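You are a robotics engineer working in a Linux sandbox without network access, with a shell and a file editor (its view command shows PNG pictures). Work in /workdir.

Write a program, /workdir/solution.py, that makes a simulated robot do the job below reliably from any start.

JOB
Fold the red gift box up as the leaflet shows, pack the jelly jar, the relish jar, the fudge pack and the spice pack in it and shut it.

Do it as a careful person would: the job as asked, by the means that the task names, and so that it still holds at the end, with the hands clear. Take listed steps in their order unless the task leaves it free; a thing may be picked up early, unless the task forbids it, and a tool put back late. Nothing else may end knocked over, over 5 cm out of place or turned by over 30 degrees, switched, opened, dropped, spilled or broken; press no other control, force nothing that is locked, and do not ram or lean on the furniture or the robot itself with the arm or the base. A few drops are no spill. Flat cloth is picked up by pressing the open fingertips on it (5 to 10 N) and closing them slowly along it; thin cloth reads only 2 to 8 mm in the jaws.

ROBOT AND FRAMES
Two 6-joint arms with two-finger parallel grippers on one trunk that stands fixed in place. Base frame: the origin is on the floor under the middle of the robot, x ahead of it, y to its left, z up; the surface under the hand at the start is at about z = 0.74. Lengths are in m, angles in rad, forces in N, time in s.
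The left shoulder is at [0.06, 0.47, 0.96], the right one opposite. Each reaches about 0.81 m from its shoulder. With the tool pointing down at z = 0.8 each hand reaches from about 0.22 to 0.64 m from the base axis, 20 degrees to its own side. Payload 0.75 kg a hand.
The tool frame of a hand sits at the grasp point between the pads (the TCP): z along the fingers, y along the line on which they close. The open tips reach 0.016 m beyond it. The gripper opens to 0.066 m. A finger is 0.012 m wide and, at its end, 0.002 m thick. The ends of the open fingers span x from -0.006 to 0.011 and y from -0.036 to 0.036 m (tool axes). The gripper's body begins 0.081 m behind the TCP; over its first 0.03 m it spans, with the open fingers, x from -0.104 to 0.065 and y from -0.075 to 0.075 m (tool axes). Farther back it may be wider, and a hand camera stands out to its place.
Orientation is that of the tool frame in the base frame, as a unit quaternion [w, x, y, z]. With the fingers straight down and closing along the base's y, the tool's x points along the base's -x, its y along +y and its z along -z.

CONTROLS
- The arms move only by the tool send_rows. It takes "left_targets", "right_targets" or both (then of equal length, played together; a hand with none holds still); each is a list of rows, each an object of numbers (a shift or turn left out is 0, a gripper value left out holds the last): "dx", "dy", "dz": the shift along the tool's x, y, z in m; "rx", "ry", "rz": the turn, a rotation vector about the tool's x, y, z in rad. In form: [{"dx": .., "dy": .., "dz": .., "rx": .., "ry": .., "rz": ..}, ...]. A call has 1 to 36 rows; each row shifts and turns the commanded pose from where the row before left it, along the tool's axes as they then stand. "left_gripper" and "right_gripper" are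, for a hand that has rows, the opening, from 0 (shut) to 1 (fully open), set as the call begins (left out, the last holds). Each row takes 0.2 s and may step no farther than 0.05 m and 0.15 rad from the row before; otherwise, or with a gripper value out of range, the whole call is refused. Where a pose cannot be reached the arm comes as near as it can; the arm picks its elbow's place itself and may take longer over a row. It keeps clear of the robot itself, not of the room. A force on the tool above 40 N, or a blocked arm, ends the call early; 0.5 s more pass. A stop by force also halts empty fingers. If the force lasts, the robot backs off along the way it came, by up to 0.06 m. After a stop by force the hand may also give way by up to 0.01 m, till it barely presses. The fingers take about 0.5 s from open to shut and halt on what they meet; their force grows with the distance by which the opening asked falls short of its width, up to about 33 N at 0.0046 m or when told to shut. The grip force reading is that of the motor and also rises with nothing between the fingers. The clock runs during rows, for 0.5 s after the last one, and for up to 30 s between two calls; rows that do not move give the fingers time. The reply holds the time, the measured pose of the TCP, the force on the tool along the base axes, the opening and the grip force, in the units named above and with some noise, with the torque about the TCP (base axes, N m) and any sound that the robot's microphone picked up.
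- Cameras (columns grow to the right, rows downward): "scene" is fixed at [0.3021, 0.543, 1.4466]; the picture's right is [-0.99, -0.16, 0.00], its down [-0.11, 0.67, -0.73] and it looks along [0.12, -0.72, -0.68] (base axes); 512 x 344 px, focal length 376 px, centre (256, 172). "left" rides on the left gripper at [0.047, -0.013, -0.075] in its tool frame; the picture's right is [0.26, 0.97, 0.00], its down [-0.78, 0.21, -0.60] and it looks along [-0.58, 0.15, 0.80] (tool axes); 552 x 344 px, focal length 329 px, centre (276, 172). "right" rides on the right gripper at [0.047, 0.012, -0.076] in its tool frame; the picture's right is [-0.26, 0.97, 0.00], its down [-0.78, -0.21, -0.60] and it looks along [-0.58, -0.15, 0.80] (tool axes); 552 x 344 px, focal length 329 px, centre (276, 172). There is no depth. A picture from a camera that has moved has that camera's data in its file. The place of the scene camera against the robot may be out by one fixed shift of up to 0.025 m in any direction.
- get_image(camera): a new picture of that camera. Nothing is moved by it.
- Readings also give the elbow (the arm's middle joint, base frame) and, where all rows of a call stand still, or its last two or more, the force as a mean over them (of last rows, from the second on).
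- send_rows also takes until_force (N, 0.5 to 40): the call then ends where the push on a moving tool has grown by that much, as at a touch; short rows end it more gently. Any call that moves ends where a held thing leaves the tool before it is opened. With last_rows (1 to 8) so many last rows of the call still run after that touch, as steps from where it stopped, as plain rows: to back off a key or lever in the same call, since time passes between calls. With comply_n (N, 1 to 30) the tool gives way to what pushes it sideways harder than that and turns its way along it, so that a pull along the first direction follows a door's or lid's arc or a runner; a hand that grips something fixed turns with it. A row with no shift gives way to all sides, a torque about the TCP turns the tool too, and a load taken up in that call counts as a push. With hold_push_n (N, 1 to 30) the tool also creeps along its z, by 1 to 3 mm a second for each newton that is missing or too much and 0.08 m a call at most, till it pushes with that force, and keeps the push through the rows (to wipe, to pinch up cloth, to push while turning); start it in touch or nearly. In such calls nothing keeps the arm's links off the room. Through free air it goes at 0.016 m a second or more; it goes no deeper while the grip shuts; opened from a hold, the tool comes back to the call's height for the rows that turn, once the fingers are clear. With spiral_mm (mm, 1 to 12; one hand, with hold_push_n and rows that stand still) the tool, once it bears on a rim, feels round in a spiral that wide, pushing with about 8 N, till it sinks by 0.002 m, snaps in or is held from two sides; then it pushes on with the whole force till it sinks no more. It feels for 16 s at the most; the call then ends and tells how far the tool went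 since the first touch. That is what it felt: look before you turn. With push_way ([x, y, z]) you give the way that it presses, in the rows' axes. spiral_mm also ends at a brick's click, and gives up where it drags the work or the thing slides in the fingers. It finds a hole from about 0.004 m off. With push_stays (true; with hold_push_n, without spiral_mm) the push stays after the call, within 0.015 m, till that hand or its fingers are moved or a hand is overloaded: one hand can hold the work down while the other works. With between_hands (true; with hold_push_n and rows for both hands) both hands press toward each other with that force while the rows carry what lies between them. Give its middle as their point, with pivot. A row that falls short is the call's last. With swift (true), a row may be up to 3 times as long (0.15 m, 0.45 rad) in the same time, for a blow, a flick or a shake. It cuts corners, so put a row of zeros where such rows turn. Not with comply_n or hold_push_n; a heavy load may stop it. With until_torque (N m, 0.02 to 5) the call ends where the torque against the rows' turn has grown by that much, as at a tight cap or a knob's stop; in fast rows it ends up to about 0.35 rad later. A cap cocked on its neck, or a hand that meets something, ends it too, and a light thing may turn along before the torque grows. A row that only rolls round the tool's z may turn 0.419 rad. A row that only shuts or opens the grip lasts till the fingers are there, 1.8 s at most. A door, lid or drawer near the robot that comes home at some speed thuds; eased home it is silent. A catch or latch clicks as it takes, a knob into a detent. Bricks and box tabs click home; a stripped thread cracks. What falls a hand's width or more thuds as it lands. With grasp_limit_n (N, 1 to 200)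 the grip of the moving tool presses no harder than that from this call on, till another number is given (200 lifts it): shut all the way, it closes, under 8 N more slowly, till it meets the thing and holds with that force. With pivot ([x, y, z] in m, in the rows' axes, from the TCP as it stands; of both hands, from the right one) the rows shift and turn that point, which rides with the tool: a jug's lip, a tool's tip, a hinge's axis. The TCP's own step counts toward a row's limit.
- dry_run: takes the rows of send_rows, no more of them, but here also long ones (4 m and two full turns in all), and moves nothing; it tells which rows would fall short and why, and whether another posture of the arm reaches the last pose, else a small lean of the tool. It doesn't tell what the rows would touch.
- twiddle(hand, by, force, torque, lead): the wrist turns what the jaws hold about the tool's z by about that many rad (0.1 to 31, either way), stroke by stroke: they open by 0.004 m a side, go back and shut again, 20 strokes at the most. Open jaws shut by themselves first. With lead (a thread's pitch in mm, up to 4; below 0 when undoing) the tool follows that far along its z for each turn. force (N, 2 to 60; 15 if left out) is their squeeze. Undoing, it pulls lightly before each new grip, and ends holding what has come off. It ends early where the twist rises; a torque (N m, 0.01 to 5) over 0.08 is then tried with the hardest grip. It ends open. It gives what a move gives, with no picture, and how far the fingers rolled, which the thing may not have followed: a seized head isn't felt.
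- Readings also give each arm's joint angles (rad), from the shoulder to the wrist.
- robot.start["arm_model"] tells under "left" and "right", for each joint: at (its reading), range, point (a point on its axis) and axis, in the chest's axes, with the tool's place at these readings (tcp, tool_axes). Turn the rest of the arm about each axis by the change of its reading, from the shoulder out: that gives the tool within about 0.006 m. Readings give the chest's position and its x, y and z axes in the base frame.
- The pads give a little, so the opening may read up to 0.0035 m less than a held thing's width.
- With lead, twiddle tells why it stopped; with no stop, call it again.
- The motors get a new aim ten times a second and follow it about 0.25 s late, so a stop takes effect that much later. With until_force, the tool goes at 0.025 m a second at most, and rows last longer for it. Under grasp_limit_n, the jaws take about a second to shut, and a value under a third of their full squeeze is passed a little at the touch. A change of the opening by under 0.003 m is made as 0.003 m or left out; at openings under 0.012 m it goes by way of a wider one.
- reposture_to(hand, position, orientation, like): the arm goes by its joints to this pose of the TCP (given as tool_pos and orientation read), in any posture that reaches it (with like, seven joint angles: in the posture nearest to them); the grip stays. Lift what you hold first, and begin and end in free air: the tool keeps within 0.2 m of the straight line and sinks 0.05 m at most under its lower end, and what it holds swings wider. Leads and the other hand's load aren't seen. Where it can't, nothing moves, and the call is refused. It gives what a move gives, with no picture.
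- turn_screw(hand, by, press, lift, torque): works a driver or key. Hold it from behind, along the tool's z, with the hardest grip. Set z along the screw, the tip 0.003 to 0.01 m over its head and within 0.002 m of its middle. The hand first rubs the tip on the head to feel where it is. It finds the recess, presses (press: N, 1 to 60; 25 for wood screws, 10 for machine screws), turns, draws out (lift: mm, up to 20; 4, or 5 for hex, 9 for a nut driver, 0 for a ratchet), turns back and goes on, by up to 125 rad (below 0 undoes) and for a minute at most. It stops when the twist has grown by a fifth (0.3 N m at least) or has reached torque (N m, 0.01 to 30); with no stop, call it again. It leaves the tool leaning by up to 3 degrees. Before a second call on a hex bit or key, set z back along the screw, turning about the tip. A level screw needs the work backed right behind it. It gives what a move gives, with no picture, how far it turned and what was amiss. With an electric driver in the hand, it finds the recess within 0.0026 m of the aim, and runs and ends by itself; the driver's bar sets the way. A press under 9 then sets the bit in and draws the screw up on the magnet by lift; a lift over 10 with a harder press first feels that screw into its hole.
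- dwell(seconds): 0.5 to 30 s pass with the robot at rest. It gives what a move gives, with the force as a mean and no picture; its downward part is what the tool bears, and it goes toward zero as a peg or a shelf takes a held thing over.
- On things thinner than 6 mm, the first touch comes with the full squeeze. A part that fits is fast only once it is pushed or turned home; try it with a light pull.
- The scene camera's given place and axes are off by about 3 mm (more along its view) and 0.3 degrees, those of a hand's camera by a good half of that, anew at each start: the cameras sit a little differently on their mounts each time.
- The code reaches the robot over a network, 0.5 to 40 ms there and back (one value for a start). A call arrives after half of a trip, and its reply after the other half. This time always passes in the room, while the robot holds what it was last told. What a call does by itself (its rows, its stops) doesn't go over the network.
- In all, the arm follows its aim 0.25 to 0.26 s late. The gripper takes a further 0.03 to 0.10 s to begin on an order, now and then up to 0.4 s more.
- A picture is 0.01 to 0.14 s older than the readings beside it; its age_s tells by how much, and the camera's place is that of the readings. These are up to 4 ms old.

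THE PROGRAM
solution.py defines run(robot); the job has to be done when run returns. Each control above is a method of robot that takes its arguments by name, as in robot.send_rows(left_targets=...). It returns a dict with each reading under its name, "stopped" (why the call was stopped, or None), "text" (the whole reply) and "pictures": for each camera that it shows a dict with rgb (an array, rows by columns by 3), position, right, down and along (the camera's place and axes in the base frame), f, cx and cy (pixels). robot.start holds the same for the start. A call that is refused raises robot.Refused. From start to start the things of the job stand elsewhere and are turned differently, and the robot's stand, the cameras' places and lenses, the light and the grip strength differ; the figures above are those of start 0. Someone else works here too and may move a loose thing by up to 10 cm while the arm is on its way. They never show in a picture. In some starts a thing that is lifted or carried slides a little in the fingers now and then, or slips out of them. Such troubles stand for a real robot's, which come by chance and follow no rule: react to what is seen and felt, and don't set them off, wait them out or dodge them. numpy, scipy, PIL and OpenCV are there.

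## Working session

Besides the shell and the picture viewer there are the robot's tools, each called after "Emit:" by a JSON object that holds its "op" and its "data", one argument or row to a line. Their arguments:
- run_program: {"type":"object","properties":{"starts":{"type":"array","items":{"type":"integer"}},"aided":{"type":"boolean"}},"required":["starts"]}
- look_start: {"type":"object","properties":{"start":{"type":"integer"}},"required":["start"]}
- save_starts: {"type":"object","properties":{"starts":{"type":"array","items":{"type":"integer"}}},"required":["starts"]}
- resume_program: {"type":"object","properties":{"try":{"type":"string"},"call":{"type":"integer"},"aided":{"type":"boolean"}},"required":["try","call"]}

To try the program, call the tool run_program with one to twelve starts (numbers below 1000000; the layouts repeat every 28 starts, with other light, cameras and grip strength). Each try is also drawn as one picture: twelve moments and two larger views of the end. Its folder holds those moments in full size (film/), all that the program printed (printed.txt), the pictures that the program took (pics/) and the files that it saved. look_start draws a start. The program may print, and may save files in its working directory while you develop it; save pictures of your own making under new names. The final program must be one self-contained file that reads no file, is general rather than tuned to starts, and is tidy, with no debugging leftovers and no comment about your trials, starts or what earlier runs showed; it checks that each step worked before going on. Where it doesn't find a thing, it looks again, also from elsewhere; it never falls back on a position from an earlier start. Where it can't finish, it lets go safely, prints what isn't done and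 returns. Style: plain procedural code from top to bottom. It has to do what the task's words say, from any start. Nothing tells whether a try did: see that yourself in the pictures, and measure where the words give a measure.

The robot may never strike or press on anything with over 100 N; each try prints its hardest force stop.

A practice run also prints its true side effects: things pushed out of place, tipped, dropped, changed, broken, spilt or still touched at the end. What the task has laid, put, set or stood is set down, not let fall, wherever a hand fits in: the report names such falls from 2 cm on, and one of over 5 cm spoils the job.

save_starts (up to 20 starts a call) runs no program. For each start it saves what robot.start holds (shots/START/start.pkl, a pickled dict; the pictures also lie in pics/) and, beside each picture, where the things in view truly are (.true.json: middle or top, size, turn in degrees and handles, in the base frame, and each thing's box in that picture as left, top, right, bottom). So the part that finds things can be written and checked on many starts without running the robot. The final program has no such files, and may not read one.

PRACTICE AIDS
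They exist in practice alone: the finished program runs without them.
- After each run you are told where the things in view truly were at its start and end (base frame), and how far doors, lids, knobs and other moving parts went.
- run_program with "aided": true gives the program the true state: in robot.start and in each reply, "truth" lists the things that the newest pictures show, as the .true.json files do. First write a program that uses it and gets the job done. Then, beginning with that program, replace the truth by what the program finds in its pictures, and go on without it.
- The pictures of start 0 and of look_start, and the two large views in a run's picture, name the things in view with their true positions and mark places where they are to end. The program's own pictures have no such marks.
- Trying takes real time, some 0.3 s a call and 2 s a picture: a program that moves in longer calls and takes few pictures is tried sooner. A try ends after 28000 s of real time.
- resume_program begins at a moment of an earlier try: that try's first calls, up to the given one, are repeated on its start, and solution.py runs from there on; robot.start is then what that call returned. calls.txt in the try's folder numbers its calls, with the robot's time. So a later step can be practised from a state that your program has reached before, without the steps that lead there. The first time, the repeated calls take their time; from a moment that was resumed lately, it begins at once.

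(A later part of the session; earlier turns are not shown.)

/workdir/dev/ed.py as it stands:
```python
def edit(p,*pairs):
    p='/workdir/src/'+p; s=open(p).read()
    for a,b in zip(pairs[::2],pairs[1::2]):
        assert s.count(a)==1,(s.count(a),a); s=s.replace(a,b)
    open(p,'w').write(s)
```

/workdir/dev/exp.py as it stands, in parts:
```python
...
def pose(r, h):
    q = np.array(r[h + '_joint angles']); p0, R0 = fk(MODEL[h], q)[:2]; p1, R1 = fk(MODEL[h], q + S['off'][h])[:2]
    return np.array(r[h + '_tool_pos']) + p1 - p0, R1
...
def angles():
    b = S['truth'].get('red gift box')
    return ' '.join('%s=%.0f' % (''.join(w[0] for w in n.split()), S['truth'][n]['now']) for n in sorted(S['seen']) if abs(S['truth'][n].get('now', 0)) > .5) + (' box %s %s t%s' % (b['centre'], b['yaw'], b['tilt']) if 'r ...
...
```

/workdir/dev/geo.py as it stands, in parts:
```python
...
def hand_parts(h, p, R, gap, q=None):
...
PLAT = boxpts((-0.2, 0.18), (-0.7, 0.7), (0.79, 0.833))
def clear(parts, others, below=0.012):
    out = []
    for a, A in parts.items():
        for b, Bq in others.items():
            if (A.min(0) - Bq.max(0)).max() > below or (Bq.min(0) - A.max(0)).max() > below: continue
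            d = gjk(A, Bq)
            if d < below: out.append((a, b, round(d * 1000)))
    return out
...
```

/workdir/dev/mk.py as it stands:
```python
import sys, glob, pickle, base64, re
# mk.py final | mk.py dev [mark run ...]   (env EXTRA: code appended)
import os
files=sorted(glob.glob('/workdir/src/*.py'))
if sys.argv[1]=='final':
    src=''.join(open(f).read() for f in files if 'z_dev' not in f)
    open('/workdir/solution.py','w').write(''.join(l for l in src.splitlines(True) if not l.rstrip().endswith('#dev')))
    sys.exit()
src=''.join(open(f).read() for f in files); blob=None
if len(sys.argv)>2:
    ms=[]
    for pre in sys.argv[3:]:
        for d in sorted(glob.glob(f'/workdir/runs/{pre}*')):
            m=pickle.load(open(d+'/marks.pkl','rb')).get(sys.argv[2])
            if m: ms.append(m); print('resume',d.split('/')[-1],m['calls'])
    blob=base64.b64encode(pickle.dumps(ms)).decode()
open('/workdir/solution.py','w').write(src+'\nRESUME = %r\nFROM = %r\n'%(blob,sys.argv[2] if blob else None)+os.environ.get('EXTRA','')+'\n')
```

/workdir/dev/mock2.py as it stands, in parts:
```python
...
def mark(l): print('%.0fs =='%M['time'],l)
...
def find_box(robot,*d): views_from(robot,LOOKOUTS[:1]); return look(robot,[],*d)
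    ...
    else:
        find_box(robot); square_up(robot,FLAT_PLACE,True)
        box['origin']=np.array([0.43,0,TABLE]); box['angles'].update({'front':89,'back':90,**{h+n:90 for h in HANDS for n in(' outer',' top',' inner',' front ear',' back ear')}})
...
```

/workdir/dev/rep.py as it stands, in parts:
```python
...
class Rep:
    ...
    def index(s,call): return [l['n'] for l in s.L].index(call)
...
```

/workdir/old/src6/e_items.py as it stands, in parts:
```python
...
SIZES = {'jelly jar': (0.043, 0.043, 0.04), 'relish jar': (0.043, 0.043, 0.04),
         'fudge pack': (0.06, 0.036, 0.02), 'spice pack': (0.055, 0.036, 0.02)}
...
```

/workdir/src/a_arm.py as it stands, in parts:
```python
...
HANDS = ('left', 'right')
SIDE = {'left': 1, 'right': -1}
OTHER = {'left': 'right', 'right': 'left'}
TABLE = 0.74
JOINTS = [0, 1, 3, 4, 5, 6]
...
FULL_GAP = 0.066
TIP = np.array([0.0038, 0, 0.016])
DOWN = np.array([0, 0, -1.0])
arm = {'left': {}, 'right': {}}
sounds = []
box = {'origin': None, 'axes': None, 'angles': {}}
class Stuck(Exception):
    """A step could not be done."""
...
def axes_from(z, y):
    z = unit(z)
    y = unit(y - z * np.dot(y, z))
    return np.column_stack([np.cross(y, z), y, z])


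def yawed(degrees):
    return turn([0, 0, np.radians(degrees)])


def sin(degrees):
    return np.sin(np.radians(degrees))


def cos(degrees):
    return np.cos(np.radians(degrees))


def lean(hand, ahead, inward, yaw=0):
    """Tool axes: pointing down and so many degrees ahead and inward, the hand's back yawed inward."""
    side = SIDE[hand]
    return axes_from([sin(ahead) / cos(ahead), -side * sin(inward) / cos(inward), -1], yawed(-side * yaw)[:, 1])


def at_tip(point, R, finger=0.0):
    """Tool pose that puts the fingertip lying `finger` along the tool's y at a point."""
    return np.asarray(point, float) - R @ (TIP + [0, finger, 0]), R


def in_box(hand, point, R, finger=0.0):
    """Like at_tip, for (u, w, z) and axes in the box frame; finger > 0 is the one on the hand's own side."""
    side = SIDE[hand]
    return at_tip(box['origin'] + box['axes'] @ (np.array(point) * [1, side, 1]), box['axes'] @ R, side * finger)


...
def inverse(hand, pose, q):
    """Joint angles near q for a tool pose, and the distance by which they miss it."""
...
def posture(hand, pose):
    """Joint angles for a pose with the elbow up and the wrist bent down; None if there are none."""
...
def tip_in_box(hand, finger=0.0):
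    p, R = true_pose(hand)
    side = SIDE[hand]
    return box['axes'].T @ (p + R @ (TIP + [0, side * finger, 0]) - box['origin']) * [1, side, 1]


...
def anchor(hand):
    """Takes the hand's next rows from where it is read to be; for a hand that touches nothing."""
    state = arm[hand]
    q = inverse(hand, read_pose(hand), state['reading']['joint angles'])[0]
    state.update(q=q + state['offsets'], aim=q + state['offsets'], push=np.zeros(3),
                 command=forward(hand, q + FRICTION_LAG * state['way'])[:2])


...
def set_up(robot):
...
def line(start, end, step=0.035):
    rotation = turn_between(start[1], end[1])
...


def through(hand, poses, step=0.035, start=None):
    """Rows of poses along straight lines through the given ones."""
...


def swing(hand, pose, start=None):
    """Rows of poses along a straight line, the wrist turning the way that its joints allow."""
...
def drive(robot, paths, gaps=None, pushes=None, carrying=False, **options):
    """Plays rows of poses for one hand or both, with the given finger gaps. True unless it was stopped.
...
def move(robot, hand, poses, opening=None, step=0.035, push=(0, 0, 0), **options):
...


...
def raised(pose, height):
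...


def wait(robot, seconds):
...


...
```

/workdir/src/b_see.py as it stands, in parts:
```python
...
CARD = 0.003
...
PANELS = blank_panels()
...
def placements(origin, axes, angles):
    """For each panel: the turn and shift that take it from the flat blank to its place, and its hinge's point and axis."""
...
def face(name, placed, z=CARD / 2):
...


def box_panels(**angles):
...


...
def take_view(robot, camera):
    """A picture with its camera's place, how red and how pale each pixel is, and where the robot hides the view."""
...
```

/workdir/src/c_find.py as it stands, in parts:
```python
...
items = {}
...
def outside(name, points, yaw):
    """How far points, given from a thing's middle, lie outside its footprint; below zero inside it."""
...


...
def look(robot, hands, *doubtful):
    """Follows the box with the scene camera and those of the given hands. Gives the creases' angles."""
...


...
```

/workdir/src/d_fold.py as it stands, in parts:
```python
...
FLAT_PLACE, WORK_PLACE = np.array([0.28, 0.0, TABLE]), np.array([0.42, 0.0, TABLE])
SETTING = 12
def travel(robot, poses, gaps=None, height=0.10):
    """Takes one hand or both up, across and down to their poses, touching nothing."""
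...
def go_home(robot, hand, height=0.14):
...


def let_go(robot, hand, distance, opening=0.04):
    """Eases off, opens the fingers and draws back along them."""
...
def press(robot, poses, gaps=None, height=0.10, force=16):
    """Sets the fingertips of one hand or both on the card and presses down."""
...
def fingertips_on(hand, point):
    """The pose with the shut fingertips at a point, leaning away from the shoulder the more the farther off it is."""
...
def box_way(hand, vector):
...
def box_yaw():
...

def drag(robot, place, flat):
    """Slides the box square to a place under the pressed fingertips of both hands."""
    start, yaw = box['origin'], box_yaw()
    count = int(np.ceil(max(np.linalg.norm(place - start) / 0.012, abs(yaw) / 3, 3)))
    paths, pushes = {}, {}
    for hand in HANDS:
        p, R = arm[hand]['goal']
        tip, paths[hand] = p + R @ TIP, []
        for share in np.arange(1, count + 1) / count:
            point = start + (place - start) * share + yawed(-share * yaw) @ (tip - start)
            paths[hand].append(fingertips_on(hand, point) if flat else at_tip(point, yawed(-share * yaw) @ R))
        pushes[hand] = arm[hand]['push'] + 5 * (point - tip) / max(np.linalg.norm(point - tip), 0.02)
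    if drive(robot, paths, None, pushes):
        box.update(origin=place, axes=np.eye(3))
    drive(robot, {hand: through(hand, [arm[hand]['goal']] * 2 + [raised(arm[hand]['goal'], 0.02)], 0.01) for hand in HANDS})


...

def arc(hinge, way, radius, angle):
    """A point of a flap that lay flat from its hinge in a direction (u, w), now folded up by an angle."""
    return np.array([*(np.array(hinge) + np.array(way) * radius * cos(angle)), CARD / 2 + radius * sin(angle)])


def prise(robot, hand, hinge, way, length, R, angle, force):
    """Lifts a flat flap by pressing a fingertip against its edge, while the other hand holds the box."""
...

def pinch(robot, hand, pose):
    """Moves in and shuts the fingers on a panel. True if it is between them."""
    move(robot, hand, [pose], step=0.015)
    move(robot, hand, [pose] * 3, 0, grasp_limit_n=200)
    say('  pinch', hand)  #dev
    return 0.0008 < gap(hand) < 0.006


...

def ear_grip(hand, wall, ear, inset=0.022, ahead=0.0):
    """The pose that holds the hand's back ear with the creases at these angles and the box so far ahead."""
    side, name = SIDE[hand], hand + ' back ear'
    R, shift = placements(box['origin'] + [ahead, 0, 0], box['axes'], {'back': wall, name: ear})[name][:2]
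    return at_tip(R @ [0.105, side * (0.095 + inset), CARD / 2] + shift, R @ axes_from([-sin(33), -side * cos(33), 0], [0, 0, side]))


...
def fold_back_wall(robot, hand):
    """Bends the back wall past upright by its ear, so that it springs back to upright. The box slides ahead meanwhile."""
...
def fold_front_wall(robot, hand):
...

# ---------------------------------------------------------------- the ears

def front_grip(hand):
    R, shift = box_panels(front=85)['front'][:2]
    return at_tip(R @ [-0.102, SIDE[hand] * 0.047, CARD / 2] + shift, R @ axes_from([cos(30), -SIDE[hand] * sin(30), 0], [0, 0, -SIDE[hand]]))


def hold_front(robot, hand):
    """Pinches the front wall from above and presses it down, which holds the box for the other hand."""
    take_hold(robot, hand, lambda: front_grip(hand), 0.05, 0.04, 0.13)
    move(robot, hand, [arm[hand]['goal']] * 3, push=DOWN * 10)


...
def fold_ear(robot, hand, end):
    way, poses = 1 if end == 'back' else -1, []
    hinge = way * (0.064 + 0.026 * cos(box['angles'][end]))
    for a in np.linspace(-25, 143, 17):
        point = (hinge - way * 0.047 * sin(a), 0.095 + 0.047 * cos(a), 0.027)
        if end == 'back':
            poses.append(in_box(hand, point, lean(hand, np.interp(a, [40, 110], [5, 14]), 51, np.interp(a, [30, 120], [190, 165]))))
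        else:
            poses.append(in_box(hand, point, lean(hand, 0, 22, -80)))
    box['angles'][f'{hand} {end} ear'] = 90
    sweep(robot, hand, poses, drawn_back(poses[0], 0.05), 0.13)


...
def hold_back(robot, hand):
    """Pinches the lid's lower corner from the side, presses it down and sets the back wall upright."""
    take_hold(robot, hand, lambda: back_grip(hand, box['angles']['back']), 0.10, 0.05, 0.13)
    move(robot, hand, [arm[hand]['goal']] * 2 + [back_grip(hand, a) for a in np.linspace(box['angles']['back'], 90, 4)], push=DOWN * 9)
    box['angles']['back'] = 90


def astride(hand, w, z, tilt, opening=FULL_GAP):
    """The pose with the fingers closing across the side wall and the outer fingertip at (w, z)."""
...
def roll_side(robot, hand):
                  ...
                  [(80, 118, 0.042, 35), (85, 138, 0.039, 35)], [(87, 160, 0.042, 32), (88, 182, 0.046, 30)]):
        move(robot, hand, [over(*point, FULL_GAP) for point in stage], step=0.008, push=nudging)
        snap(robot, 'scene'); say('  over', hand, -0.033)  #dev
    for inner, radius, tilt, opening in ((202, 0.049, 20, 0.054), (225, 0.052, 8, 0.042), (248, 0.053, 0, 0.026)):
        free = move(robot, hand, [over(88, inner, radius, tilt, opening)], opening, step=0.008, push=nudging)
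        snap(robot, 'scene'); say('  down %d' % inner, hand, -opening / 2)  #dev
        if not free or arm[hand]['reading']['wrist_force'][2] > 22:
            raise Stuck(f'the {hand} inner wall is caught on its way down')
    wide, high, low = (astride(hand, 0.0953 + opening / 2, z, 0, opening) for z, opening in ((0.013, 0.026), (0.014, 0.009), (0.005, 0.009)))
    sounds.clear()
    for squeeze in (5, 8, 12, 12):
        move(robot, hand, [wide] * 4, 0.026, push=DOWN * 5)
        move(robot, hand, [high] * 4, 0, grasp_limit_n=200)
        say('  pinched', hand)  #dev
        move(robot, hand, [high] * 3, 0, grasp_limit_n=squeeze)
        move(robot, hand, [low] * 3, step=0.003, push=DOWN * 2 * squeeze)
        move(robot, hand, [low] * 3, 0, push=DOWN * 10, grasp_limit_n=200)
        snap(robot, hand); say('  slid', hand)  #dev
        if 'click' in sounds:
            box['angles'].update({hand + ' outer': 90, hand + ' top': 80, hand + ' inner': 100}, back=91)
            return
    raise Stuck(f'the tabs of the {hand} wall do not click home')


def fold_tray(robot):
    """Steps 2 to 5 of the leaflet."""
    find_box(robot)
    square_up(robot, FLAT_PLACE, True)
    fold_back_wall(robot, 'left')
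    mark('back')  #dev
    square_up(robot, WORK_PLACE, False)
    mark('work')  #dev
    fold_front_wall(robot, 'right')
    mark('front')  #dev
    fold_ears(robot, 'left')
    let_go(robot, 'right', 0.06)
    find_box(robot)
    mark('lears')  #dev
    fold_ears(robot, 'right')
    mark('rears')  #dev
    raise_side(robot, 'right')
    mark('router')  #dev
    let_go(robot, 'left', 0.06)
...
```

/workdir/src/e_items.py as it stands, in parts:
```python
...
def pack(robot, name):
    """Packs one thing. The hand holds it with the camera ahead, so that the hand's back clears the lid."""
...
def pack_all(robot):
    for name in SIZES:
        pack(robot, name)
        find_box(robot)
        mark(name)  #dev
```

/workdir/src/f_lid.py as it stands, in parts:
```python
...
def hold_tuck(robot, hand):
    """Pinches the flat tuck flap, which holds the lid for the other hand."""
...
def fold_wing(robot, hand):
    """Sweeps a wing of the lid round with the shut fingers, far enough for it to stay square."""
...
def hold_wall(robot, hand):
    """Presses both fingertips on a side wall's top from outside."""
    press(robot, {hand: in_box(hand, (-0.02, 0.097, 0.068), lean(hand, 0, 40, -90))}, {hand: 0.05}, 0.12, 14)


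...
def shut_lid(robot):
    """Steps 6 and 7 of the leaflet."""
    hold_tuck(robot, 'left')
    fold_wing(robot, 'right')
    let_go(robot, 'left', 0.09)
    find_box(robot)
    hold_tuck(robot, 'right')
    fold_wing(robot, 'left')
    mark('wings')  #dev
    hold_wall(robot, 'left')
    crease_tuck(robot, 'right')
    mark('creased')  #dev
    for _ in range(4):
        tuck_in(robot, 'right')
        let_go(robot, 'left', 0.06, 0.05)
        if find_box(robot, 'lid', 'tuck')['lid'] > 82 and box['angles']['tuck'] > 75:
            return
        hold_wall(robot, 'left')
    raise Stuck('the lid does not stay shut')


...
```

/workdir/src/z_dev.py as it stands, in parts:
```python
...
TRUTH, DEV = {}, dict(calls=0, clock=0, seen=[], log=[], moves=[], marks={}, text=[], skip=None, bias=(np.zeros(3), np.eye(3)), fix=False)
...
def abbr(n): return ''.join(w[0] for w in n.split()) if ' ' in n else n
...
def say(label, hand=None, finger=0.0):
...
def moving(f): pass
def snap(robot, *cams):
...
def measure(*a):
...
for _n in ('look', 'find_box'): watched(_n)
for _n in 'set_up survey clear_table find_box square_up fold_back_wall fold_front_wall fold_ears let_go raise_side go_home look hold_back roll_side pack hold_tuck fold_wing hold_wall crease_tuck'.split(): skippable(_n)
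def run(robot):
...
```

View /workdir/v/a.png

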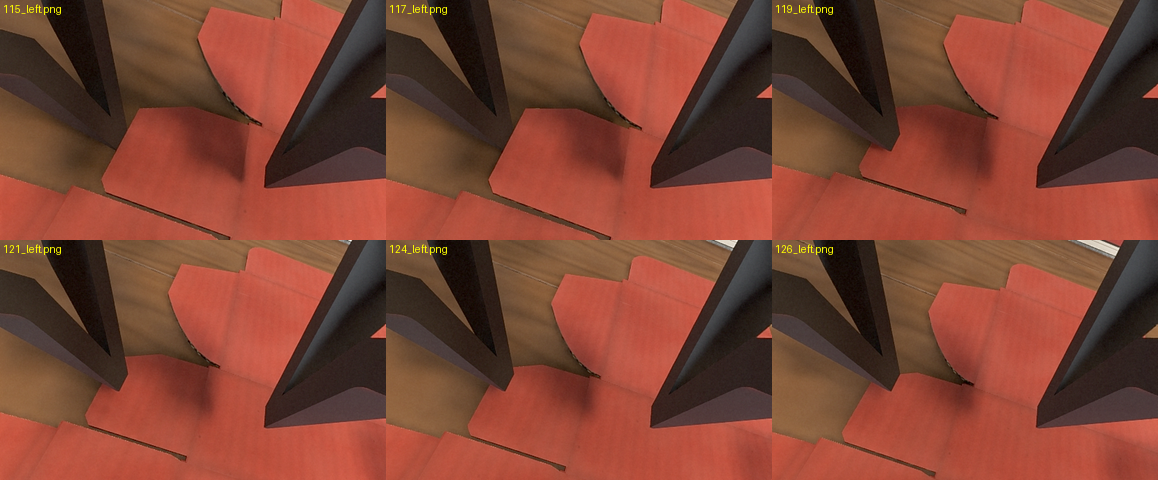

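```bash
cd /workdir; cat > exp/e2.py <<'E'
DEV['fix']=True
def trial(robot, hand, hinge, way, length, R, force, angles, name, down=7, chunk=9, extra=2):
    def tip(radius, a): return in_box(hand, arc(hinge, way, radius, a) - [0, 0, CARD / 2], R, FULL_GAP / 2)
    def inward(a): return box_way(hand, arc(hinge, way, 0, a) - arc(hinge, way, 1, a))
    holder = OTHER[hand]
    def rep(l): say('  %s f=%.1f H%s %s' % (l, TRUTH[name]['now'], np.round(tip_in_box(holder) * 1000, 1), np.round(arm[holder]['reading']['wrist_force'])), hand, 0.033)
    travel(robot, {hand: raised(tip(length + 0.008, 0), 0.012)}, {hand: FULL_GAP}, 0.07)
    look(robot, [hand])
    move(robot, hand, [tip(length + 0.008, 0)] * 2, step=0.006, push=DOWN * 4)
    drive(robot, {hand: through(hand, [tip(length, 0)] * 3, 0.003)}, None, {hand: DOWN * down + (force + extra) * inward(0)})
    rep('butt F%d' % force)
    for i in range(0, len(angles), chunk):
        A = angles[i:i + chunk]; pushes = [force * np.interp(a, [30, 70], [1, 0]) * inward(a) for a in A]
        drive(robot, {hand: [tip(length, a) for a in A]}, None, {hand: pushes})
        rep('  a%d' % A[-1])
    away = [tip(length + 0.004, angles[-1] / 2), tip(length + 0.02, 8)]
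    drive(robot, {hand: through(hand, away, 0.012)})
    anchor(hand)
def take_back_ear(robot, hand):
    other, name = OTHER[hand], hand + ' back ear'
    press(robot, {other: in_box(other, (0.085, 0.085, CARD), lean(other, 10, 20))}, {other: 0}, force=23)
    for F, ang in ((10, [4, 10, 16]), (7, [4, 10, 16]), (13, [4, 10, 16]), (10, [4, 10, 16]), (7, [4, 10, 16]), (13, [4, 10, 16]), (10, [2, 4, 7, 10, 13, 16])):
        trial(robot, hand, (0.09, 0.095), (0, 1), 0.0595, lean(hand, 0, 14), F, ang, name)
    raise Stuck('exp')
def withdraw(robot): pass
E
EXTRA="$(cat exp/e2.py)" python3 dev/mk.py dev step1 044_start1 >/dev/null
```

```text
(no output)
```

Emit:
{"op": "resume_program", "data": {
  "try": "044_start1",
  "call": 73,
  "aided": true
}}

```text
start 1: the program ran to its end; ended at 172 s after 72 calls; force stops 0; side effects: gift box back is still touched; picture: runs/047_start1/film.png
truly, at the start (base frame, m): red gift box middle [0.314, 0.014, 0.741], turned -66.0 degrees; jelly jar middle [0.642, 0.187, 0.76], turned 97.0 degrees; red gift box inside top [0.317, 0.016, 0.743], turned -66.0 degrees; relish jar middle [0.422, -0.269, 0.76], turned -130.0 degrees; fudge pack middle [0.393, 0.317, 0.75], turned -166.0 degrees; spice pack middle [0.576, -0.092, 0.75], turned -80.0 degrees; red gift box right outer wall middle [0.367, -0.106, 0.741], turned to 0.0 degrees (shut 90.0, open 0.0); red gift box right front ear middle [0.277, -0.138, 0.741], turned to -0.0 degrees (shut 90.0, open 0.0); red gift box right wall top middle [0.382, -0.138, 0.741], turned to 0.0 degrees (shut 90.0, open 0.0); red gift box right inner wall middle [0.396, -0.171, 0.741], turned to 0.0 degrees (shut 90.0, open 0.0); red gift box right back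 ear middle [0.451, -0.06, 0.741], turned to 0.0 degrees (shut 90.0, open 0.0); red gift box front wall middle [0.226, -0.025, 0.741], turned to 0.0 degrees (shut 90.0, open 0.0); red gift box back wall middle [0.402, 0.053, 0.741], turned to -0.0 degrees (shut 90.0, open 0.0); red gift box left back ear middle [0.35, 0.166, 0.741], turned to 0.0 degrees (shut 90.0, open 0.0); red gift box left wall top middle [0.246, 0.166, 0.741], turned to 0.0 degrees (shut 90.0, open 0.0); red gift box left outer wall middle [0.261, 0.134, 0.741], turned to 0.0 degrees (shut 90.0, open 0.0)
truly, at the end (base frame, m): red gift box middle [0.286, -0.008, 0.742], turned -87.0 degrees; jelly jar middle [0.642, 0.187, 0.76], turned 97.0 degrees; red gift box inside top [0.29, -0.007, 0.743], turned -87.0 degrees; relish jar middle [0.626, -0.195, 0.76], turned -110.0 degrees; fudge pack middle [0.5, 0.351, 0.75], turned -170.0 degrees; spice pack middle [0.586, -0.26, 0.75], turned 176.0 degrees; red gift box right back ear middle [0.387, -0.126, 0.742], turned to 0.1 degrees (shut 90.0, open 0.0); red gift box left back ear middle [0.374, 0.121, 0.742], turned to -0.0 degrees (shut 90.0, open 0.0); red gift box right outer wall middle [0.293, -0.138, 0.742], turned to 0.1 degrees (shut 90.0, open 0.0); red gift box back wall middle [0.382, -0.002, 0.741], turned to 0.1 degrees (shut 90.0, open 0.0); red gift box left outer wall middle [0.279, 0.123, 0.742], turned to -0.0 degrees (shut 90.0, open 0.0); red gift box left wall top middle [0.277, 0.159, 0.742], turned to -0.0 degrees (shut 90.0, open 0.0); red gift box left lid wing middle [0.472, 0.114, 0.742], turned to 0.3 degrees (shut 90.0, open 0.0); red gift box right lid wing middle [0.484, -0.108, 0.742], turned to 0.1 degrees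 (shut 90.0, open 0.0); red gift box right wall top middle [0.295, -0.174, 0.742], turned to -0.0 degrees (shut 90.0, open 0.0); red gift box left inner wall middle [0.275, 0.194, 0.742], turned to -0.0 degrees (shut 90.0, open 0.0)
truly, parts that move: red gift box right outer wall turns from 90 (shut) to 0 (open) degrees: 0 at the start, 0 to 0.1 on the way, 0.1 at the end; red gift box right front ear turns from 90 (shut) to 0 (open) degrees: -0 at the start, -0 to -0 on the way, 0 at the end; red gift box right wall top turns from 90 (shut) to 0 (open) degrees: 0 at the start, 0 to 0 on the way, -0 at the end; red gift box right inner wall turns from 90 (shut) to 0 (open) degrees: 0 at the start, 0 to 0 on the way, -0 at the end; red gift box right back ear turns from 90 (shut) to 0 (open) degrees: 0 at the start, 0 to 0.1 on the way, 0.1 at the end; red gift box front wall turns from 90 (shut) to 0 (open) degrees: 0 at the start, 0 to 0 on the way, 0 at the end; red gift box back wall turns from 90 (shut) to 0 (open) degrees: -0 at the start, -0 to 0.1 on the way, 0.1 at the end; red gift box left back ear turns from 90 (shut) to 0 (open) degrees: 0 at the start, 0 to 12.6 on the way, -0 at the end
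Stopped: exp. Not done: fold the box; pack the jars and the packs; shut the lid.
```

```bash
cd /workdir; grep -v "see " runs/047*/dev.txt | cut -c1-170
```

```text
88 114s   dragged  | 286 -6 742 y3 t0
95 124s   butt F10 f=-0.0 H[81.5 85.6  2.1] [ 3.  2. 23.] [ 91.3 152.3   1.7] g66.0 [-12.  21.  14.]  | 286 -6 742 y3 t0
96 125s     a16 f=11.9 H[81.3 85.5  2.2] [ 1.  1. 25.] [ 90.8 150.9  14. ] g66.0 [ 4.  5. -8.] lbe=12 | 286 -6 742 y3 t0
103 131s   butt F7 f=-0.0 H[81.4 85.6  2.2] [ 1.  1. 24.] [ 90.8 152.6   1.7] g66.0 [-6. 15. 14.]  | 286 -6 742 y3 t0
104 132s     a16 f=12.5 H[81.4 85.6  2.2] [ 1.  0. 25.] [ 90.5 150.9  14.6] g66.0 [ 4.  2. -9.] lbe=12 | 286 -6 742 y3 t0
111 139s   butt F13 f=-0.0 H[81.4 86.   2. ] [ 0.  1. 26.] [ 88.1 151.7   1.6] g66.0 [-9. 23. 11.]  | 286 -7 742 y3 t0
112 140s     a16 f=10.8 H[81.3 86.   2. ] [ 0.  1. 25.] [ 87.6 150.6  12.7] g66.0 [-0.  8. -8.] lbe=11 | 286 -7 742 y3 t0
119 146s   butt F10 f=-0.0 H[81.6 85.5  2. ] [ 2.  1. 25.] [ 92.4 152.3   1.7] g66.0 [-6. 17. 14.]  | 286 -7 742 y3 t0
120 148s     a16 f=12.2 H[81.5 85.5  2. ] [ 1. -0. 25.] [ 91.8 150.7  14.1] g66.0 [ 3.  5. -8.] lbe=12 | 286 -7 742 y3 t0
127 154s   butt F7 f=-0.0 H[81.5 85.8  2. ] [ 2.  1. 24.] [ 91.8 155.2   1.9] g66.0 [-8. 16. 15.]  | 286 -7 742 y3 t0
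128 155s     a16 f=11.3 H[81.4 85.7  2. ] [-0.  1. 26.] [ 89.  151.1  13.5] g66.0 [  0.   3. -10.] lbe=11 | 286 -7 742 y3 t0
135 161s   butt F13 f=-0.0 H[81.5 85.7  1.9] [ 1.  1. 25.] [ 90.6 152.1   1.5] g66.0 [-7. 19. 14.]  | 286 -7 742 y3 t0
136 163s     a16 f=10.1 H[81.3 85.8  2. ] [ 0. -0. 25.] [ 90.2 150.8  12.3] g66.0 [ 2.  8. -8.] lbe=10 | 286 -7 742 y3 t0
143 169s   butt F10 f=0.1 H[81.5 85.8  2. ] [-0. -0. 26.] [ 87.2 152.    1.5] g66.0 [-11.  19.  10.]  | 286 -8 742 y3 t0
144 171s     a16 f=12.6 H[81.5 85.8  2. ] [ 0. -1. 25.] [ 86.9 150.4  14.5] g66.0 [ 1.  6. -9.] lbe=13 | 286 -8 742 y3 t0
145 172s END  | 286 -8 742 y3 t0
```

```bash
cd /workdir; cp -r src old/src8; cat > /tmp/k1.py <<'E'
import sys,pickle,itertools,numpy as np
exec(open('/workdir/dev/rep.py').read())
frame=axes_from
exec(open('/workdir/dev/geo.py').read())
class F: start=pickle.load(open('/workdir/shots/0/start.pkl','rb'))
set_up(F)
print(np.array(arm['right']['model']['range']))
def grip(hand,end,wall,ear,slant=33,inset=0.022,ahead=0,sgn=1):
    side,name,way=SIDE[hand],f'{hand} {end} ear',1 if end=='back' else -1
    R,shift=placements(box['origin']+[ahead,0,0],box['axes'],{**box['angles'],end:wall,name:ear})[name][:2]
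    return at_tip(R@[way*0.105,side*(0.095+inset),CARD/2]+shift,R@axes_from([-way*sin(slant),-side*cos(slant),0],[0,0,sgn*way*side]))
def test(hand,end,x,ears,slant,sgn,aheads):
    box.update(origin=np.array([x,0,TABLE]),axes=np.eye(3),angles={'back':79} if end=='front' else {})
    walls=[0,30,60,90,120,150,160]; q=posture(hand,grip(hand,end,0,48,slant,sgn=sgn))
    if q is None: print('no posture'); return
    for a in np.linspace(0,160,33):
        e=np.interp(a,walls,ears); ah=np.interp(a,walls,aheads); pose=grip(hand,end,a,e,slant,ahead=ah,sgn=sgn); q,miss=inverse(hand,pose,q)
        if a%20==0:
            P=hand_parts(hand,*pose,0.002); body={k:v for k,v in P.items() if k[:2] not in('f+','f-')}
            pl=placements(box['origin']+[ah,0,0],box['axes'],{**box['angles'],end:a,f'{hand} {end} ear':e}); B={n:np.vstack([face(n,pl,0),face(n,pl,CARD)]) for n in PANELS if n not in(end,f'{hand} {end} ear')}
            print(int(a),int(e),q[JOINTS],'miss %.0f'%(miss*1000),'z',pose[1][:,2],'low %.0f'%(1000*(min(v[:,2].min() for v in body.values())-TABLE)),[(abbr(c[0]),abbr(c[1]),c[2]) for c in clear(P,B,0.012)],clear(P,{'plat':PLAT},0.02))
if __name__=='__main__':
    test('left','back',0.28,[48,43,28,6,-16,-33,-38],33,1,[0,0,.01,.04,.08,.08,.08])
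    for sgn in (1,-1):
        print(sgn); test('right','front',0.37,[48,43,28,6,-16,-33,-38],33,sgn,[0,0,0,0.02,0.04,0.05,0.05])
E
python3 /tmp/k1.py
```

```text
[[-3.05  3.05]
 [-1.82  1.22]
 [ 0.    0.  ]
 [ 0.03  3.11]
 [-3.05  3.05]
 [-1.83  2.2 ]
 [-3.05  3.05]]
0 48 [0.5  0.92 1.37 0.89 1.31 2.95] miss 0 z [-0.54 -0.56 -0.62] low 12 [] []
20 44 [0.54 0.71 1.69 0.96 0.96 2.65] miss 0 z [-0.31 -0.6  -0.74] low 43 [] []
40 38 [0.58 0.57 1.94 1.24 0.69 2.12] miss 0 z [-0.09 -0.66 -0.75] low 49 [] []
60 28 [0.59 0.54 2.11 1.73 0.62 1.32] miss 0 z [ 0.07 -0.74 -0.67] low 39 [] []
80 13 [0.54 0.6  2.12 1.89 0.76 0.71] miss 0 z [ 0.1  -0.82 -0.57] low 12 [] []
100 -1 [0.49 0.64 2.05 1.82 0.81 0.32] miss 0 z [ 0.08 -0.84 -0.54] low 5 [] []
120 -16 [0.49 0.65 1.97 1.7  0.75 0.03] miss 0 z [ 0.07 -0.81 -0.59] low 21 [] []
140 -27 [ 0.56  0.59  2.05  1.86  0.6  -0.45] miss 0 z [ 0.17 -0.75 -0.65] low 29 [] []
160 -38 [ 0.68  0.55  2.14  2.39  0.46 -1.2 ] miss 0 z [ 0.34 -0.66 -0.67] low 31 [] []
1
no posture
-1
no posture
```

```bash
cd /workdir; cat > /tmp/k2.py <<'E'
exec(open('/tmp/k1.py').read().split("if __name__")[0])
for sgn in (1,-1):
    for ears in ([75,75,50,12,-14,-33,-38],[90,80,45,12,-14,-33,-38]):
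        print(sgn,ears); test('right','front',0.37,ears,33,sgn,[0,0,0,0.02,0.04,0.05,0.05])
E
sed -i 's/q=posture(hand,grip(hand,end,0,48,slant,sgn=sgn))/q=posture(hand,grip(hand,end,0,ears[0],slant,sgn=sgn))/' /tmp/k1.py; python3 /tmp/k2.py | tail -n +8
```

```text
1 [75, 75, 50, 12, -14, -33, -38]
0 75 [ 1.3   0.47  2.16 -1.39  0.49  2.64] miss 0 z [ 0.54  0.22 -0.81] low 62 [] [('f+', 'plat', 15), ('f-', 'plat', 15), ('rail', 'plat', 0), ('cam', 'plat', 0), ('wrist', 'plat', 8)]
20 75 [ 1.09  0.4   2.05 -0.28  0.39  1.45] miss 0 z [ 0.23  0.22 -0.95] low 97 [] [('cam', 'plat', 20)]
40 66 [0.87 0.44 1.96 0.51 0.59 0.71] miss 0 z [-0.08  0.33 -0.94] low 100 [] []
60 50 [0.67 0.53 1.94 0.98 0.81 0.45] miss 0 z [-0.28  0.54 -0.79] low 69 [] []
80 24 [0.54 0.61 2.01 1.39 0.92 0.45] miss 0 z [-0.25  0.76 -0.6 ] low 18 [] []
100 3 [0.5  0.64 2.06 1.6  0.93 0.73] miss 0 z [-0.14  0.84 -0.53] low 3 [] []
120 -14 [0.5  0.64 2.02 1.58 0.86 1.24] miss 0 z [-0.1   0.81 -0.57] low 18 [] []
140 -26 [0.5  0.67 1.88 1.32 0.87 1.88] miss 0 z [-0.18  0.75 -0.64] low 28 [] []
160 -38 [0.49 0.76 1.64 1.04 1.04 2.5 ] miss 0 z [-0.34  0.66 -0.67] low 31 [] []
1 [90, 80, 45, 12, -14, -33, -38]
0 90 [ 1.33  0.54  1.96 -0.92  0.73  2.07] miss 0 z [ 0.54  0.   -0.84] low 65 [] [('f+', 'plat', 15), ('f-', 'plat', 15), ('rail', 'plat', 7), ('cam', 'plat', 0)]
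20 83 [ 1.12  0.45  1.93 -0.3   0.59  1.4 ] miss 0 z [ 0.23  0.1  -0.97] low 109 [] []
40 68 [0.88 0.45 1.94 0.47 0.62 0.74] miss 0 z [-0.08  0.31 -0.95] low 103 [] []
60 45 [0.66 0.51 2.01 1.11 0.76 0.37] miss 0 z [-0.24  0.59 -0.77] low 63 [] []
80 23 [0.54 0.61 2.04 1.44 0.91 0.42] miss 0 z [-0.23  0.77 -0.59] low 17 [] []
100 3 [0.5  0.64 2.06 1.6  0.93 0.73] miss 0 z [-0.14  0.84 -0.53] low 3 [] []
120 -14 [0.5  0.64 2.02 1.58 0.86 1.24] miss 0 z [-0.1   0.81 -0.57] low 18 [] []
140 -26 [0.5  0.67 1.88 1.32 0.87 1.88] miss 0 z [-0.18  0.75 -0.64] low 28 [] []
160 -38 [0.49 0.76 1.64 1.04 1.04 2.5 ] miss 0 z [-0.34  0.66 -0.67] low 31 [] []
-1 [75, 75, 50, 12, -14, -33, -38]
0 75 [ 1.32  0.48  2.17 -1.4   0.5  -0.47] miss 0 z [ 0.54  0.22 -0.81] low 49 [] [('f+', 'plat', 7), ('f-', 'plat', 7), ('rail', 'plat', 0), ('block', 'plat', 0), ('wrist', 'plat', 4)]
20 75 [ 1.11  0.4   2.06 -0.31  0.39 -1.65] miss 0 z [ 0.23  0.22 -0.95] low 96 [] []
40 66 [ 0.89  0.43  1.97  0.51  0.58 -2.42] miss 0 z [-0.08  0.33 -0.94] low 101 [] []
60 50 [ 0.69  0.51  1.95  0.98  0.8  -2.68] miss 0 z [-0.28  0.54 -0.79] low 76 [] []
80 24 [ 0.55  0.6   2.02  1.39  0.91 -2.68] miss 0 z [-0.25  0.76 -0.6 ] low 44 [] []
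100 3 [ 0.51  0.63  2.05  1.6   0.93 -2.39] miss 0 z [-0.14  0.84 -0.53] low 37 [] []
120 -14 [ 0.51  0.63  2.    1.56  0.86 -1.87] miss 0 z [-0.1   0.81 -0.57] low 37 [] []
140 -26 [ 0.5   0.67  1.85  1.3   0.88 -1.23] miss 0 z [-0.18  0.75 -0.64] low 31 [] []
160 -38 [ 0.49  0.78  1.6   1.02  1.05 -0.62] miss 0 z [-0.34  0.66 -0.67] low 31 [('block', 'rw', 0)] []
-1 [90, 80, 45, 12, -14, -33, -38]
0 90 [ 1.35  0.55  1.96 -0.93  0.73 -1.05] miss 0 z [ 0.54  0.   -0.84] low 57 [] [('f+', 'plat', 7), ('f-', 'plat', 7), ('rail', 'plat', 0), ('block', 'plat', 0), ('wrist', 'plat', 17)]
20 83 [ 1.14  0.45  1.95 -0.31  0.58 -1.71] miss 0 z [ 0.23  0.1  -0.97] low 108 [] []
40 68 [ 0.89  0.44  1.95  0.47  0.61 -2.39] miss 0 z [-0.08  0.31 -0.95] low 104 [] []
60 45 [ 0.68  0.5   2.02  1.12  0.75 -2.76] miss 0 z [-0.24  0.59 -0.77] low 71 [] []
80 23 [ 0.55  0.59  2.04  1.44  0.9  -2.7 ] miss 0 z [-0.23  0.77 -0.59] low 43 [] []
100 3 [ 0.51  0.63  2.05  1.6   0.93 -2.39] miss 0 z [-0.14  0.84 -0.53] low 37 [] []
120 -14 [ 0.51  0.63  2.    1.56  0.86 -1.87] miss 0 z [-0.1   0.81 -0.57] low 37 [] []
140 -26 [ 0.5   0.67  1.85  1.3   0.88 -1.23] miss 0 z [-0.18  0.75 -0.64] low 31 [] []
160 -38 [ 0.49  0.78  1.6   1.02  1.05 -0.62] miss 0 z [-0.34  0.66 -0.67] low 31 [('block', 'rw', 0)] []
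```

```bash
cd /workdir; cat > /tmp/ed1.py <<'E'
exec(open('/workdir/dev/ed.py').read())
s=open('/workdir/src/d_fold.py').read()
a=s.index('def drag(robot'); b=s.index('def arc(hinge')
s=s[:a]+'''def on_wall(hand):
    """The pose with both open fingertips on the top of the hand's side wall."""
    return in_box(hand, (-0.02, 0.097, 0.068), lean(hand, 0, 40, -90))


def drag(robot, place, flat):
    """Slides the box square to a place under the pressed fingertips of both hands."""
    start, yaw = box['origin'], box_yaw()
    count = int(np.ceil(max(np.linalg.norm(place - start) / 0.012, abs(yaw) / 3, 3)))
    paths, pushes = {}, {}
    for hand in HANDS:
        p, R = arm[hand]['goal']
        tip, paths[hand] = p + R @ TIP, []
        for share in np.arange(1, count + 1) / count:
            point = start + (place - start) * share + yawed(-share * yaw) @ (tip - start)
            paths[hand].append(fingertips_on(hand, point) if flat else at_tip(point, yawed(-share * yaw) @ R))
        pushes[hand] = arm[hand]['push'] + 4 * (point - tip) / max(np.linalg.norm(point - tip), 0.02)
    if drive(robot, paths, None, pushes):
        box.update(origin=place, axes=np.eye(3))
    drive(robot, {hand: through(hand, [arm[hand]['goal']] * 2 + [raised(arm[hand]['goal'], 0.02)], 0.01) for hand in HANDS})


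def square_up(robot, place, hold, leeway=1):
    """Brings the box to a place where both hands can work on it; `hold` gives the pose in which a hand presses on it."""
    for attempt in range(7):
        off = max(np.linalg.norm(box['origin'] - place) / 0.012, abs(box_yaw()) / 4)
        if off < max(leeway, 1 + attempt / 6):
            return
        aimed_at, flat = box['origin'], hold is on_blank
        press(robot, {hand: hold(hand) for hand in HANDS}, dict.fromkeys(HANDS, 0 if flat else 0.055), 0.12, 10)
        if measure([take_view(robot, 'scene')], ()) > 0.3 and np.linalg.norm(box['origin'] - aimed_at) < 0.012:
            drag(robot, place, flat)
        find_box(robot)
        say('  dragged')  #dev
    raise Stuck('the box does not slide to its place')


'''+s[b:]
a=s.index("    holder = OTHER[hand]\n    hold, weight"); b=s.index('def pinch(robot')
s=s[:a]+'''    travel(robot, {hand: raised(tip(length + 0.008, 0), 0.012)}, {hand: FULL_GAP}, 0.07)
    look(robot, [hand])
    move(robot, hand, [tip(length + 0.008, 0)] * 2, step=0.006, push=DOWN * 4)
    move(robot, hand, [tip(length, 0)] * 3, step=0.003, push=DOWN * 6 + (force + 2) * inward(0))
    say('  butt', hand, 0.033)  #dev
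    angles = np.linspace(4, angle, int(angle / 6) + 1)
    drive(robot, {hand: [tip(length - np.interp(a, [50, 85], [0, 0.008]), a) for a in angles]}, None,
          {hand: [force * np.interp(a, [30, 70], [1, 0]) * inward(a) for a in angles]})
    snap(robot, hand); say('  up', hand, 0.033)  #dev
    move(robot, hand, [tip(length + 0.004, angle * 0.65), tip(length + 0.022, angle * 0.45)], step=0.012)
    anchor(hand)


'''+s[b:]
a=s.index('def ear_grip(hand'); b=s.index('# ---------------------------------------------------------------- the ears')
s=s[:a]+'''WAY = {'back': 1, 'front': -1}
# For each wall, rows of: its angle, its ear's angle and how far the box has slid ahead. The ear's angle keeps the wrist in its range.
BENDS = {'back': [(0, 48, 0), (30, 43, 0), (60, 28, 0.015), (90, 6, 0.07), (120, -16, 0.135), (146, -31, 0.14)],
         'front': [(0, 80, 0), (30, 76, 0), (60, 50, 0), (90, 12, 0), (120, -14, 0), (156, -34, 0)]}


def ear_grip(hand, end, wall, ear, ahead=0.0, inset=0.022):
    """The pose that holds the hand's ear of the front or back wall, with the creases at these angles and the box so far ahead."""
    side, way, name = SIDE[hand], WAY[end], f'{hand} {end} ear'
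    R, shift = placements(box['origin'] + [ahead, 0, 0], box['axes'], {end: wall, name: ear})[name][:2]
    return at_tip(R @ [way * 0.105, side * (0.095 + inset), CARD / 2] + shift, R @ axes_from([-way * sin(36), -side * cos(36), 0], [0, 0, way * side]))


def take_ear(robot, hand, end):
    """Lifts an ear of a flat wall and pinches it."""
    def along_ear(inset):
        p, R = ear_grip(hand, end, 0, box['angles'][name], inset=inset)
        return at_tip(p + R @ TIP, ear_grip(hand, end, 0, held_at)[1])
    other, name, held_at = OTHER[hand], f'{hand} {end} ear', BENDS[end][0][1]
    press(robot, {other: in_box(other, (WAY[end] * 0.085, 0.085, CARD), lean(other, 10, 20))}, {other: 0}, 0.12, 21)
    for _ in range(6):
        if box['angles'][name] < 35:
            prise(robot, hand, (WAY[end] * 0.09, 0.095), (0, 1), 0.0595, lean(hand, 0, 14), 100 if end == 'back' else 124, 10)
            box['angles'][name] = 48 if end == 'back' else 62
        before = along_ear(0.075)
        drive(robot, {hand: swing(hand, raised(before, 0.03)) + line(raised(before, 0.03), before, 0.015)}, {hand: 0.04})
        anchor(hand)
        if look(robot, [hand], name)[name] >= 35:
            move(robot, hand, [along_ear(0.075), along_ear(0.04)], step=0.012)
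            move(robot, hand, [ear_grip(hand, end, 0, held_at, inset=inset) for inset in (0.03, 0.022)], 0.016, step=0.005)
            if pinch(robot, hand, arm[hand]['goal']):
                go_home(robot, other, 0.12)
                return
            let_go(robot, hand, 0.06)
    raise Stuck(f'the {end} wall cannot be lifted')


def fold_wall(robot, hand, end):
    """Bends the front or back wall past upright by its ear, so that it springs back to about upright."""
    def carried(wall):
        return raised(ear_grip(hand, end, wall, np.interp(wall, walls, ears), np.interp(wall, walls, aheads)), 0.002)
    walls, ears, aheads = np.array(BENDS[end]).T
    take_ear(robot, hand, end)
    moving(lambda s: dict(box['angles'], **{end: walls[-1] * s}))  #dev
    move(robot, hand, [carried(wall) for wall in np.linspace(0, walls[-1], 27)[1:]])
    box['origin'], aheads = box['origin'] + [aheads[-1], 0, 0], 0 * aheads
    wait(robot, SETTING)
    snap(robot, 'scene'); say('  held', hand)  #dev
    moving(lambda s: dict(box['angles'], **{end: walls[-1] + (90 - walls[-1]) * s}))  #dev
    move(robot, hand, [carried(wall) for wall in np.linspace(walls[-1], 90, 10)[1:]])
    box['angles'].update({end: 0.65 * walls[-1] - 14, f'{hand} {end} ear': 7})
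    let_go(robot, hand, 0.06)
    if find_box(robot, end)[end] < 60:
        raise Stuck(f'the {end} wall does not stay up')


'''+s[b:]
open('/workdir/src/d_fold.py','w').write(s)
edit('d_fold.py',"box_panels(front=85)","box_panels(front=89)","    move(robot, hand, [arm[hand]['goal']] * 3, push=DOWN * 10)\n","    move(robot, hand, [arm[hand]['goal']] * 3, push=DOWN * 13)\n",
"    way, poses = 1 if end == 'back' else -1, []","    way, poses = WAY[end], []",
"np.linspace(box['angles']['back'], 90, 4)]","np.linspace(box['angles']['back'], 94, 4)]",
"""    square_up(robot, FLAT_PLACE, True)
    fold_back_wall(robot, 'left')
    mark('back')  #dev
    square_up(robot, WORK_PLACE, False)
    mark('work')  #dev
    fold_front_wall(robot, 'right')
    mark('front')  #dev
""","""    square_up(robot, FLAT_PLACE, on_blank)
    mark('flat')  #dev
    fold_wall(robot, 'left', 'back')
    mark('back')  #dev
    square_up(robot, WORK_PLACE, on_side_flap, 1.7)
    mark('work')  #dev
    fold_wall(robot, 'right', 'front')
    square_up(robot, WORK_PLACE, on_side_flap)
    mark('front')  #dev
""",
"""    wide, high, low = (astride(hand, 0.0953 + opening / 2, z, 0, opening) for z, opening in ((0.013, 0.026), (0.014, 0.009), (0.005, 0.009)))
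    sounds.clear()
    for squeeze in (5, 8, 12, 12):
        move(robot, hand, [wide] * 4, 0.026, push=DOWN * 5)
        move(robot, hand, [high] * 4, 0, grasp_limit_n=200)
""","""    wide, higher, high, low = (astride(hand, 0.0953 + opening / 2, z, 0, opening)
                               for z, opening in ((0.013, 0.026), (0.028, 0.009), (0.014, 0.009), (0.005, 0.009)))
    sounds.clear()
    move(robot, hand, [wide] * 4, 0.026, push=DOWN * 5)
    for attempt, squeeze in enumerate((5, 9, 12, 7)):
        if attempt:
            move(robot, hand, [low] * 3 + [higher] * 2, 0.013, 0.008)
        move(robot, hand, [higher if attempt else high] * 4, 0, grasp_limit_n=200)
""","""        move(robot, hand, [high] * 3, 0, grasp_limit_n=squeeze)
        move(robot, hand, [low] * 3, step=0.003, push=DOWN * 2 * squeeze)
        move(robot, hand, [low] * 3, 0, push=DOWN * 10, grasp_limit_n=200)
""","""        move(robot, hand, [arm[hand]['goal']] * 3, 0, grasp_limit_n=squeeze)
        move(robot, hand, [low] * 3, step=0.003, push=DOWN * (5 + squeeze))
        move(robot, hand, [low] * 3, 0, push=DOWN * 12, grasp_limit_n=200)
""")
edit('f_lid.py',"""    \"\"\"Presses both fingertips on a side wall's top from outside.\"\"\"
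    press(robot, {hand: in_box(hand, (-0.02, 0.097, 0.068), lean(hand, 0, 40, -90))}, {hand: 0.05}, 0.12, 14)
""","""    press(robot, {hand: on_wall(hand)}, {hand: 0.05}, 0.12, 14)
""","""    hold_tuck(robot, 'left')
    fold_wing(robot, 'right')
    let_go(robot, 'left', 0.09)
    find_box(robot)
""","""    square_up(robot, WORK_PLACE, on_wall)
    hold_tuck(robot, 'left')
    fold_wing(robot, 'right')
    let_go(robot, 'left', 0.09)
    find_box(robot)
""")
edit('e_items.py',"""    for name in SIZES:
        pack(robot, name)""","""    for name in SIZES:
        square_up(robot, WORK_PLACE, on_wall, 1.7)
        pack(robot, name)""")
edit('z_dev.py','fold_back_wall fold_front_wall','fold_wall')
E
python3 /tmp/ed1.py; sed -i "s/square_up(robot,FLAT_PLACE,True)/square_up(robot,FLAT_PLACE,on_blank)/" dev/mock2.py; python3 dev/mk.py dev; python3 dev/mock2.py 3 all | cut -c1-220 | sed -n '1,60p'
```

```text
start 3 [ 0.305 -0.045] -6 jel 0.42 0.24 rel 0.46 -0.27 fud 0.57 0.19 spi 0.55 -0.25
19s == survey
26s   took fudge pack ('left',)
46s   took spice pack ('right',)
62s   took relish jar ('right',)
80s   took jelly jar ('left',)
parked jel 0.50 0.34 188 rel 0.50 -0.34 172 fud 0.59 0.24 182 spi 0.59 -0.27 176
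103s == flat
   ? fold_tray>fold_wall>take_ear 29 rows l lim6/ 6@25
   ? fold_wall>take_ear 4 rows l lim6/ 9@2
   ? fold_wall>take_ear 4 rows l lim6/ 8@0
   ? fold_wall>take_ear>pinch 1 rows l lim6/ 8@0
   ? fold_wall>take_ear>pinch 3 rows l lim6/ 8@0
166s == back
166s == work
226s == front
301s == lears
367s == rears
395s == router
   ? hold_back>take_hold>pinch 7 rows l rail/lw 2@6
   ? hold_back>take_hold>pinch 3 rows l rail/lw 2@0
   ? fold_tray>hold_back 6 rows l rail/lw 2@0
411s == held
   ? fold_tray>roll_side 2 rows r block/rw 5@1
   ? fold_tray>roll_side 2 rows r block/rw 5@0
429s == right
   ? fold_tray>let_go 2 rows l rail/lw 2@0
   ? fold_tray>let_go 6 rows l rail/lw 2@0
463s == louter
   ? fold_tray>roll_side 2 rows l block/lw 3@1
   ? fold_tray>roll_side 2 rows l block/lid 3@1; l block/lw 2@0
   ? fold_tray>roll_side 2 rows l block/lid 3@0; l block/lw 3@0
   ? fold_tray>roll_side 4 rows l block/lid 3@0; l block/lw 3@0
   ? fold_tray>roll_side 4 rows l block/lid 3@0; l block/lw 3@0
   ? fold_tray>roll_side 3 rows l block/lid 3@0; l block/lw 3@0
   ? fold_tray>roll_side 6 rows l block/lid 3@0; l block/lw 3@0
   ? fold_tray>roll_side 3 rows l block/lid 3@0; l block/lw 3@0
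   ? fold_tray>let_go 2 rows l block/lid 3@0; l block/lw 3@0
   ? fold_tray>let_go 5 rows l block/lid 3@0; l block/lw 3@0
   ? fold_tray>let_go 2 rows r block/lid 3@0; r block/rw 3@0
   ? fold_tray>let_go 5 rows r block/lid 3@0; r block/rw 3@0
498s   took jelly jar ('left',)
516s == jelly jar
526s   took relish jar ('right',)
545s == relish jar
554s   took fudge pack ('left',)
   ? pack>put_in>set_down 5 rows l f+/floor 5@3; l f+/front 4@3; l f-/floor 5@3; l f-/front 4@3
   ? pack>put_in>set_down 3 rows l f+/floor 5@0; l f+/front 4@0; l f-/floor 5@0; l f-/front 4@0
574s == fudge pack
584s   took spice pack ('right',)
   ? pack>put_in>set_down 5 rows r f+/floor 5@3; r f+/front 4@3; r f-/floor 5@3; r f-/front 4@3
   ? pack>put_in>set_down 3 rows r f+/floor 5@0; r f+/front 4@0; r f-/floor 5@0; r f-/front 4@0
603s == spice pack
678s == wings
703s == creased
742s == end
```

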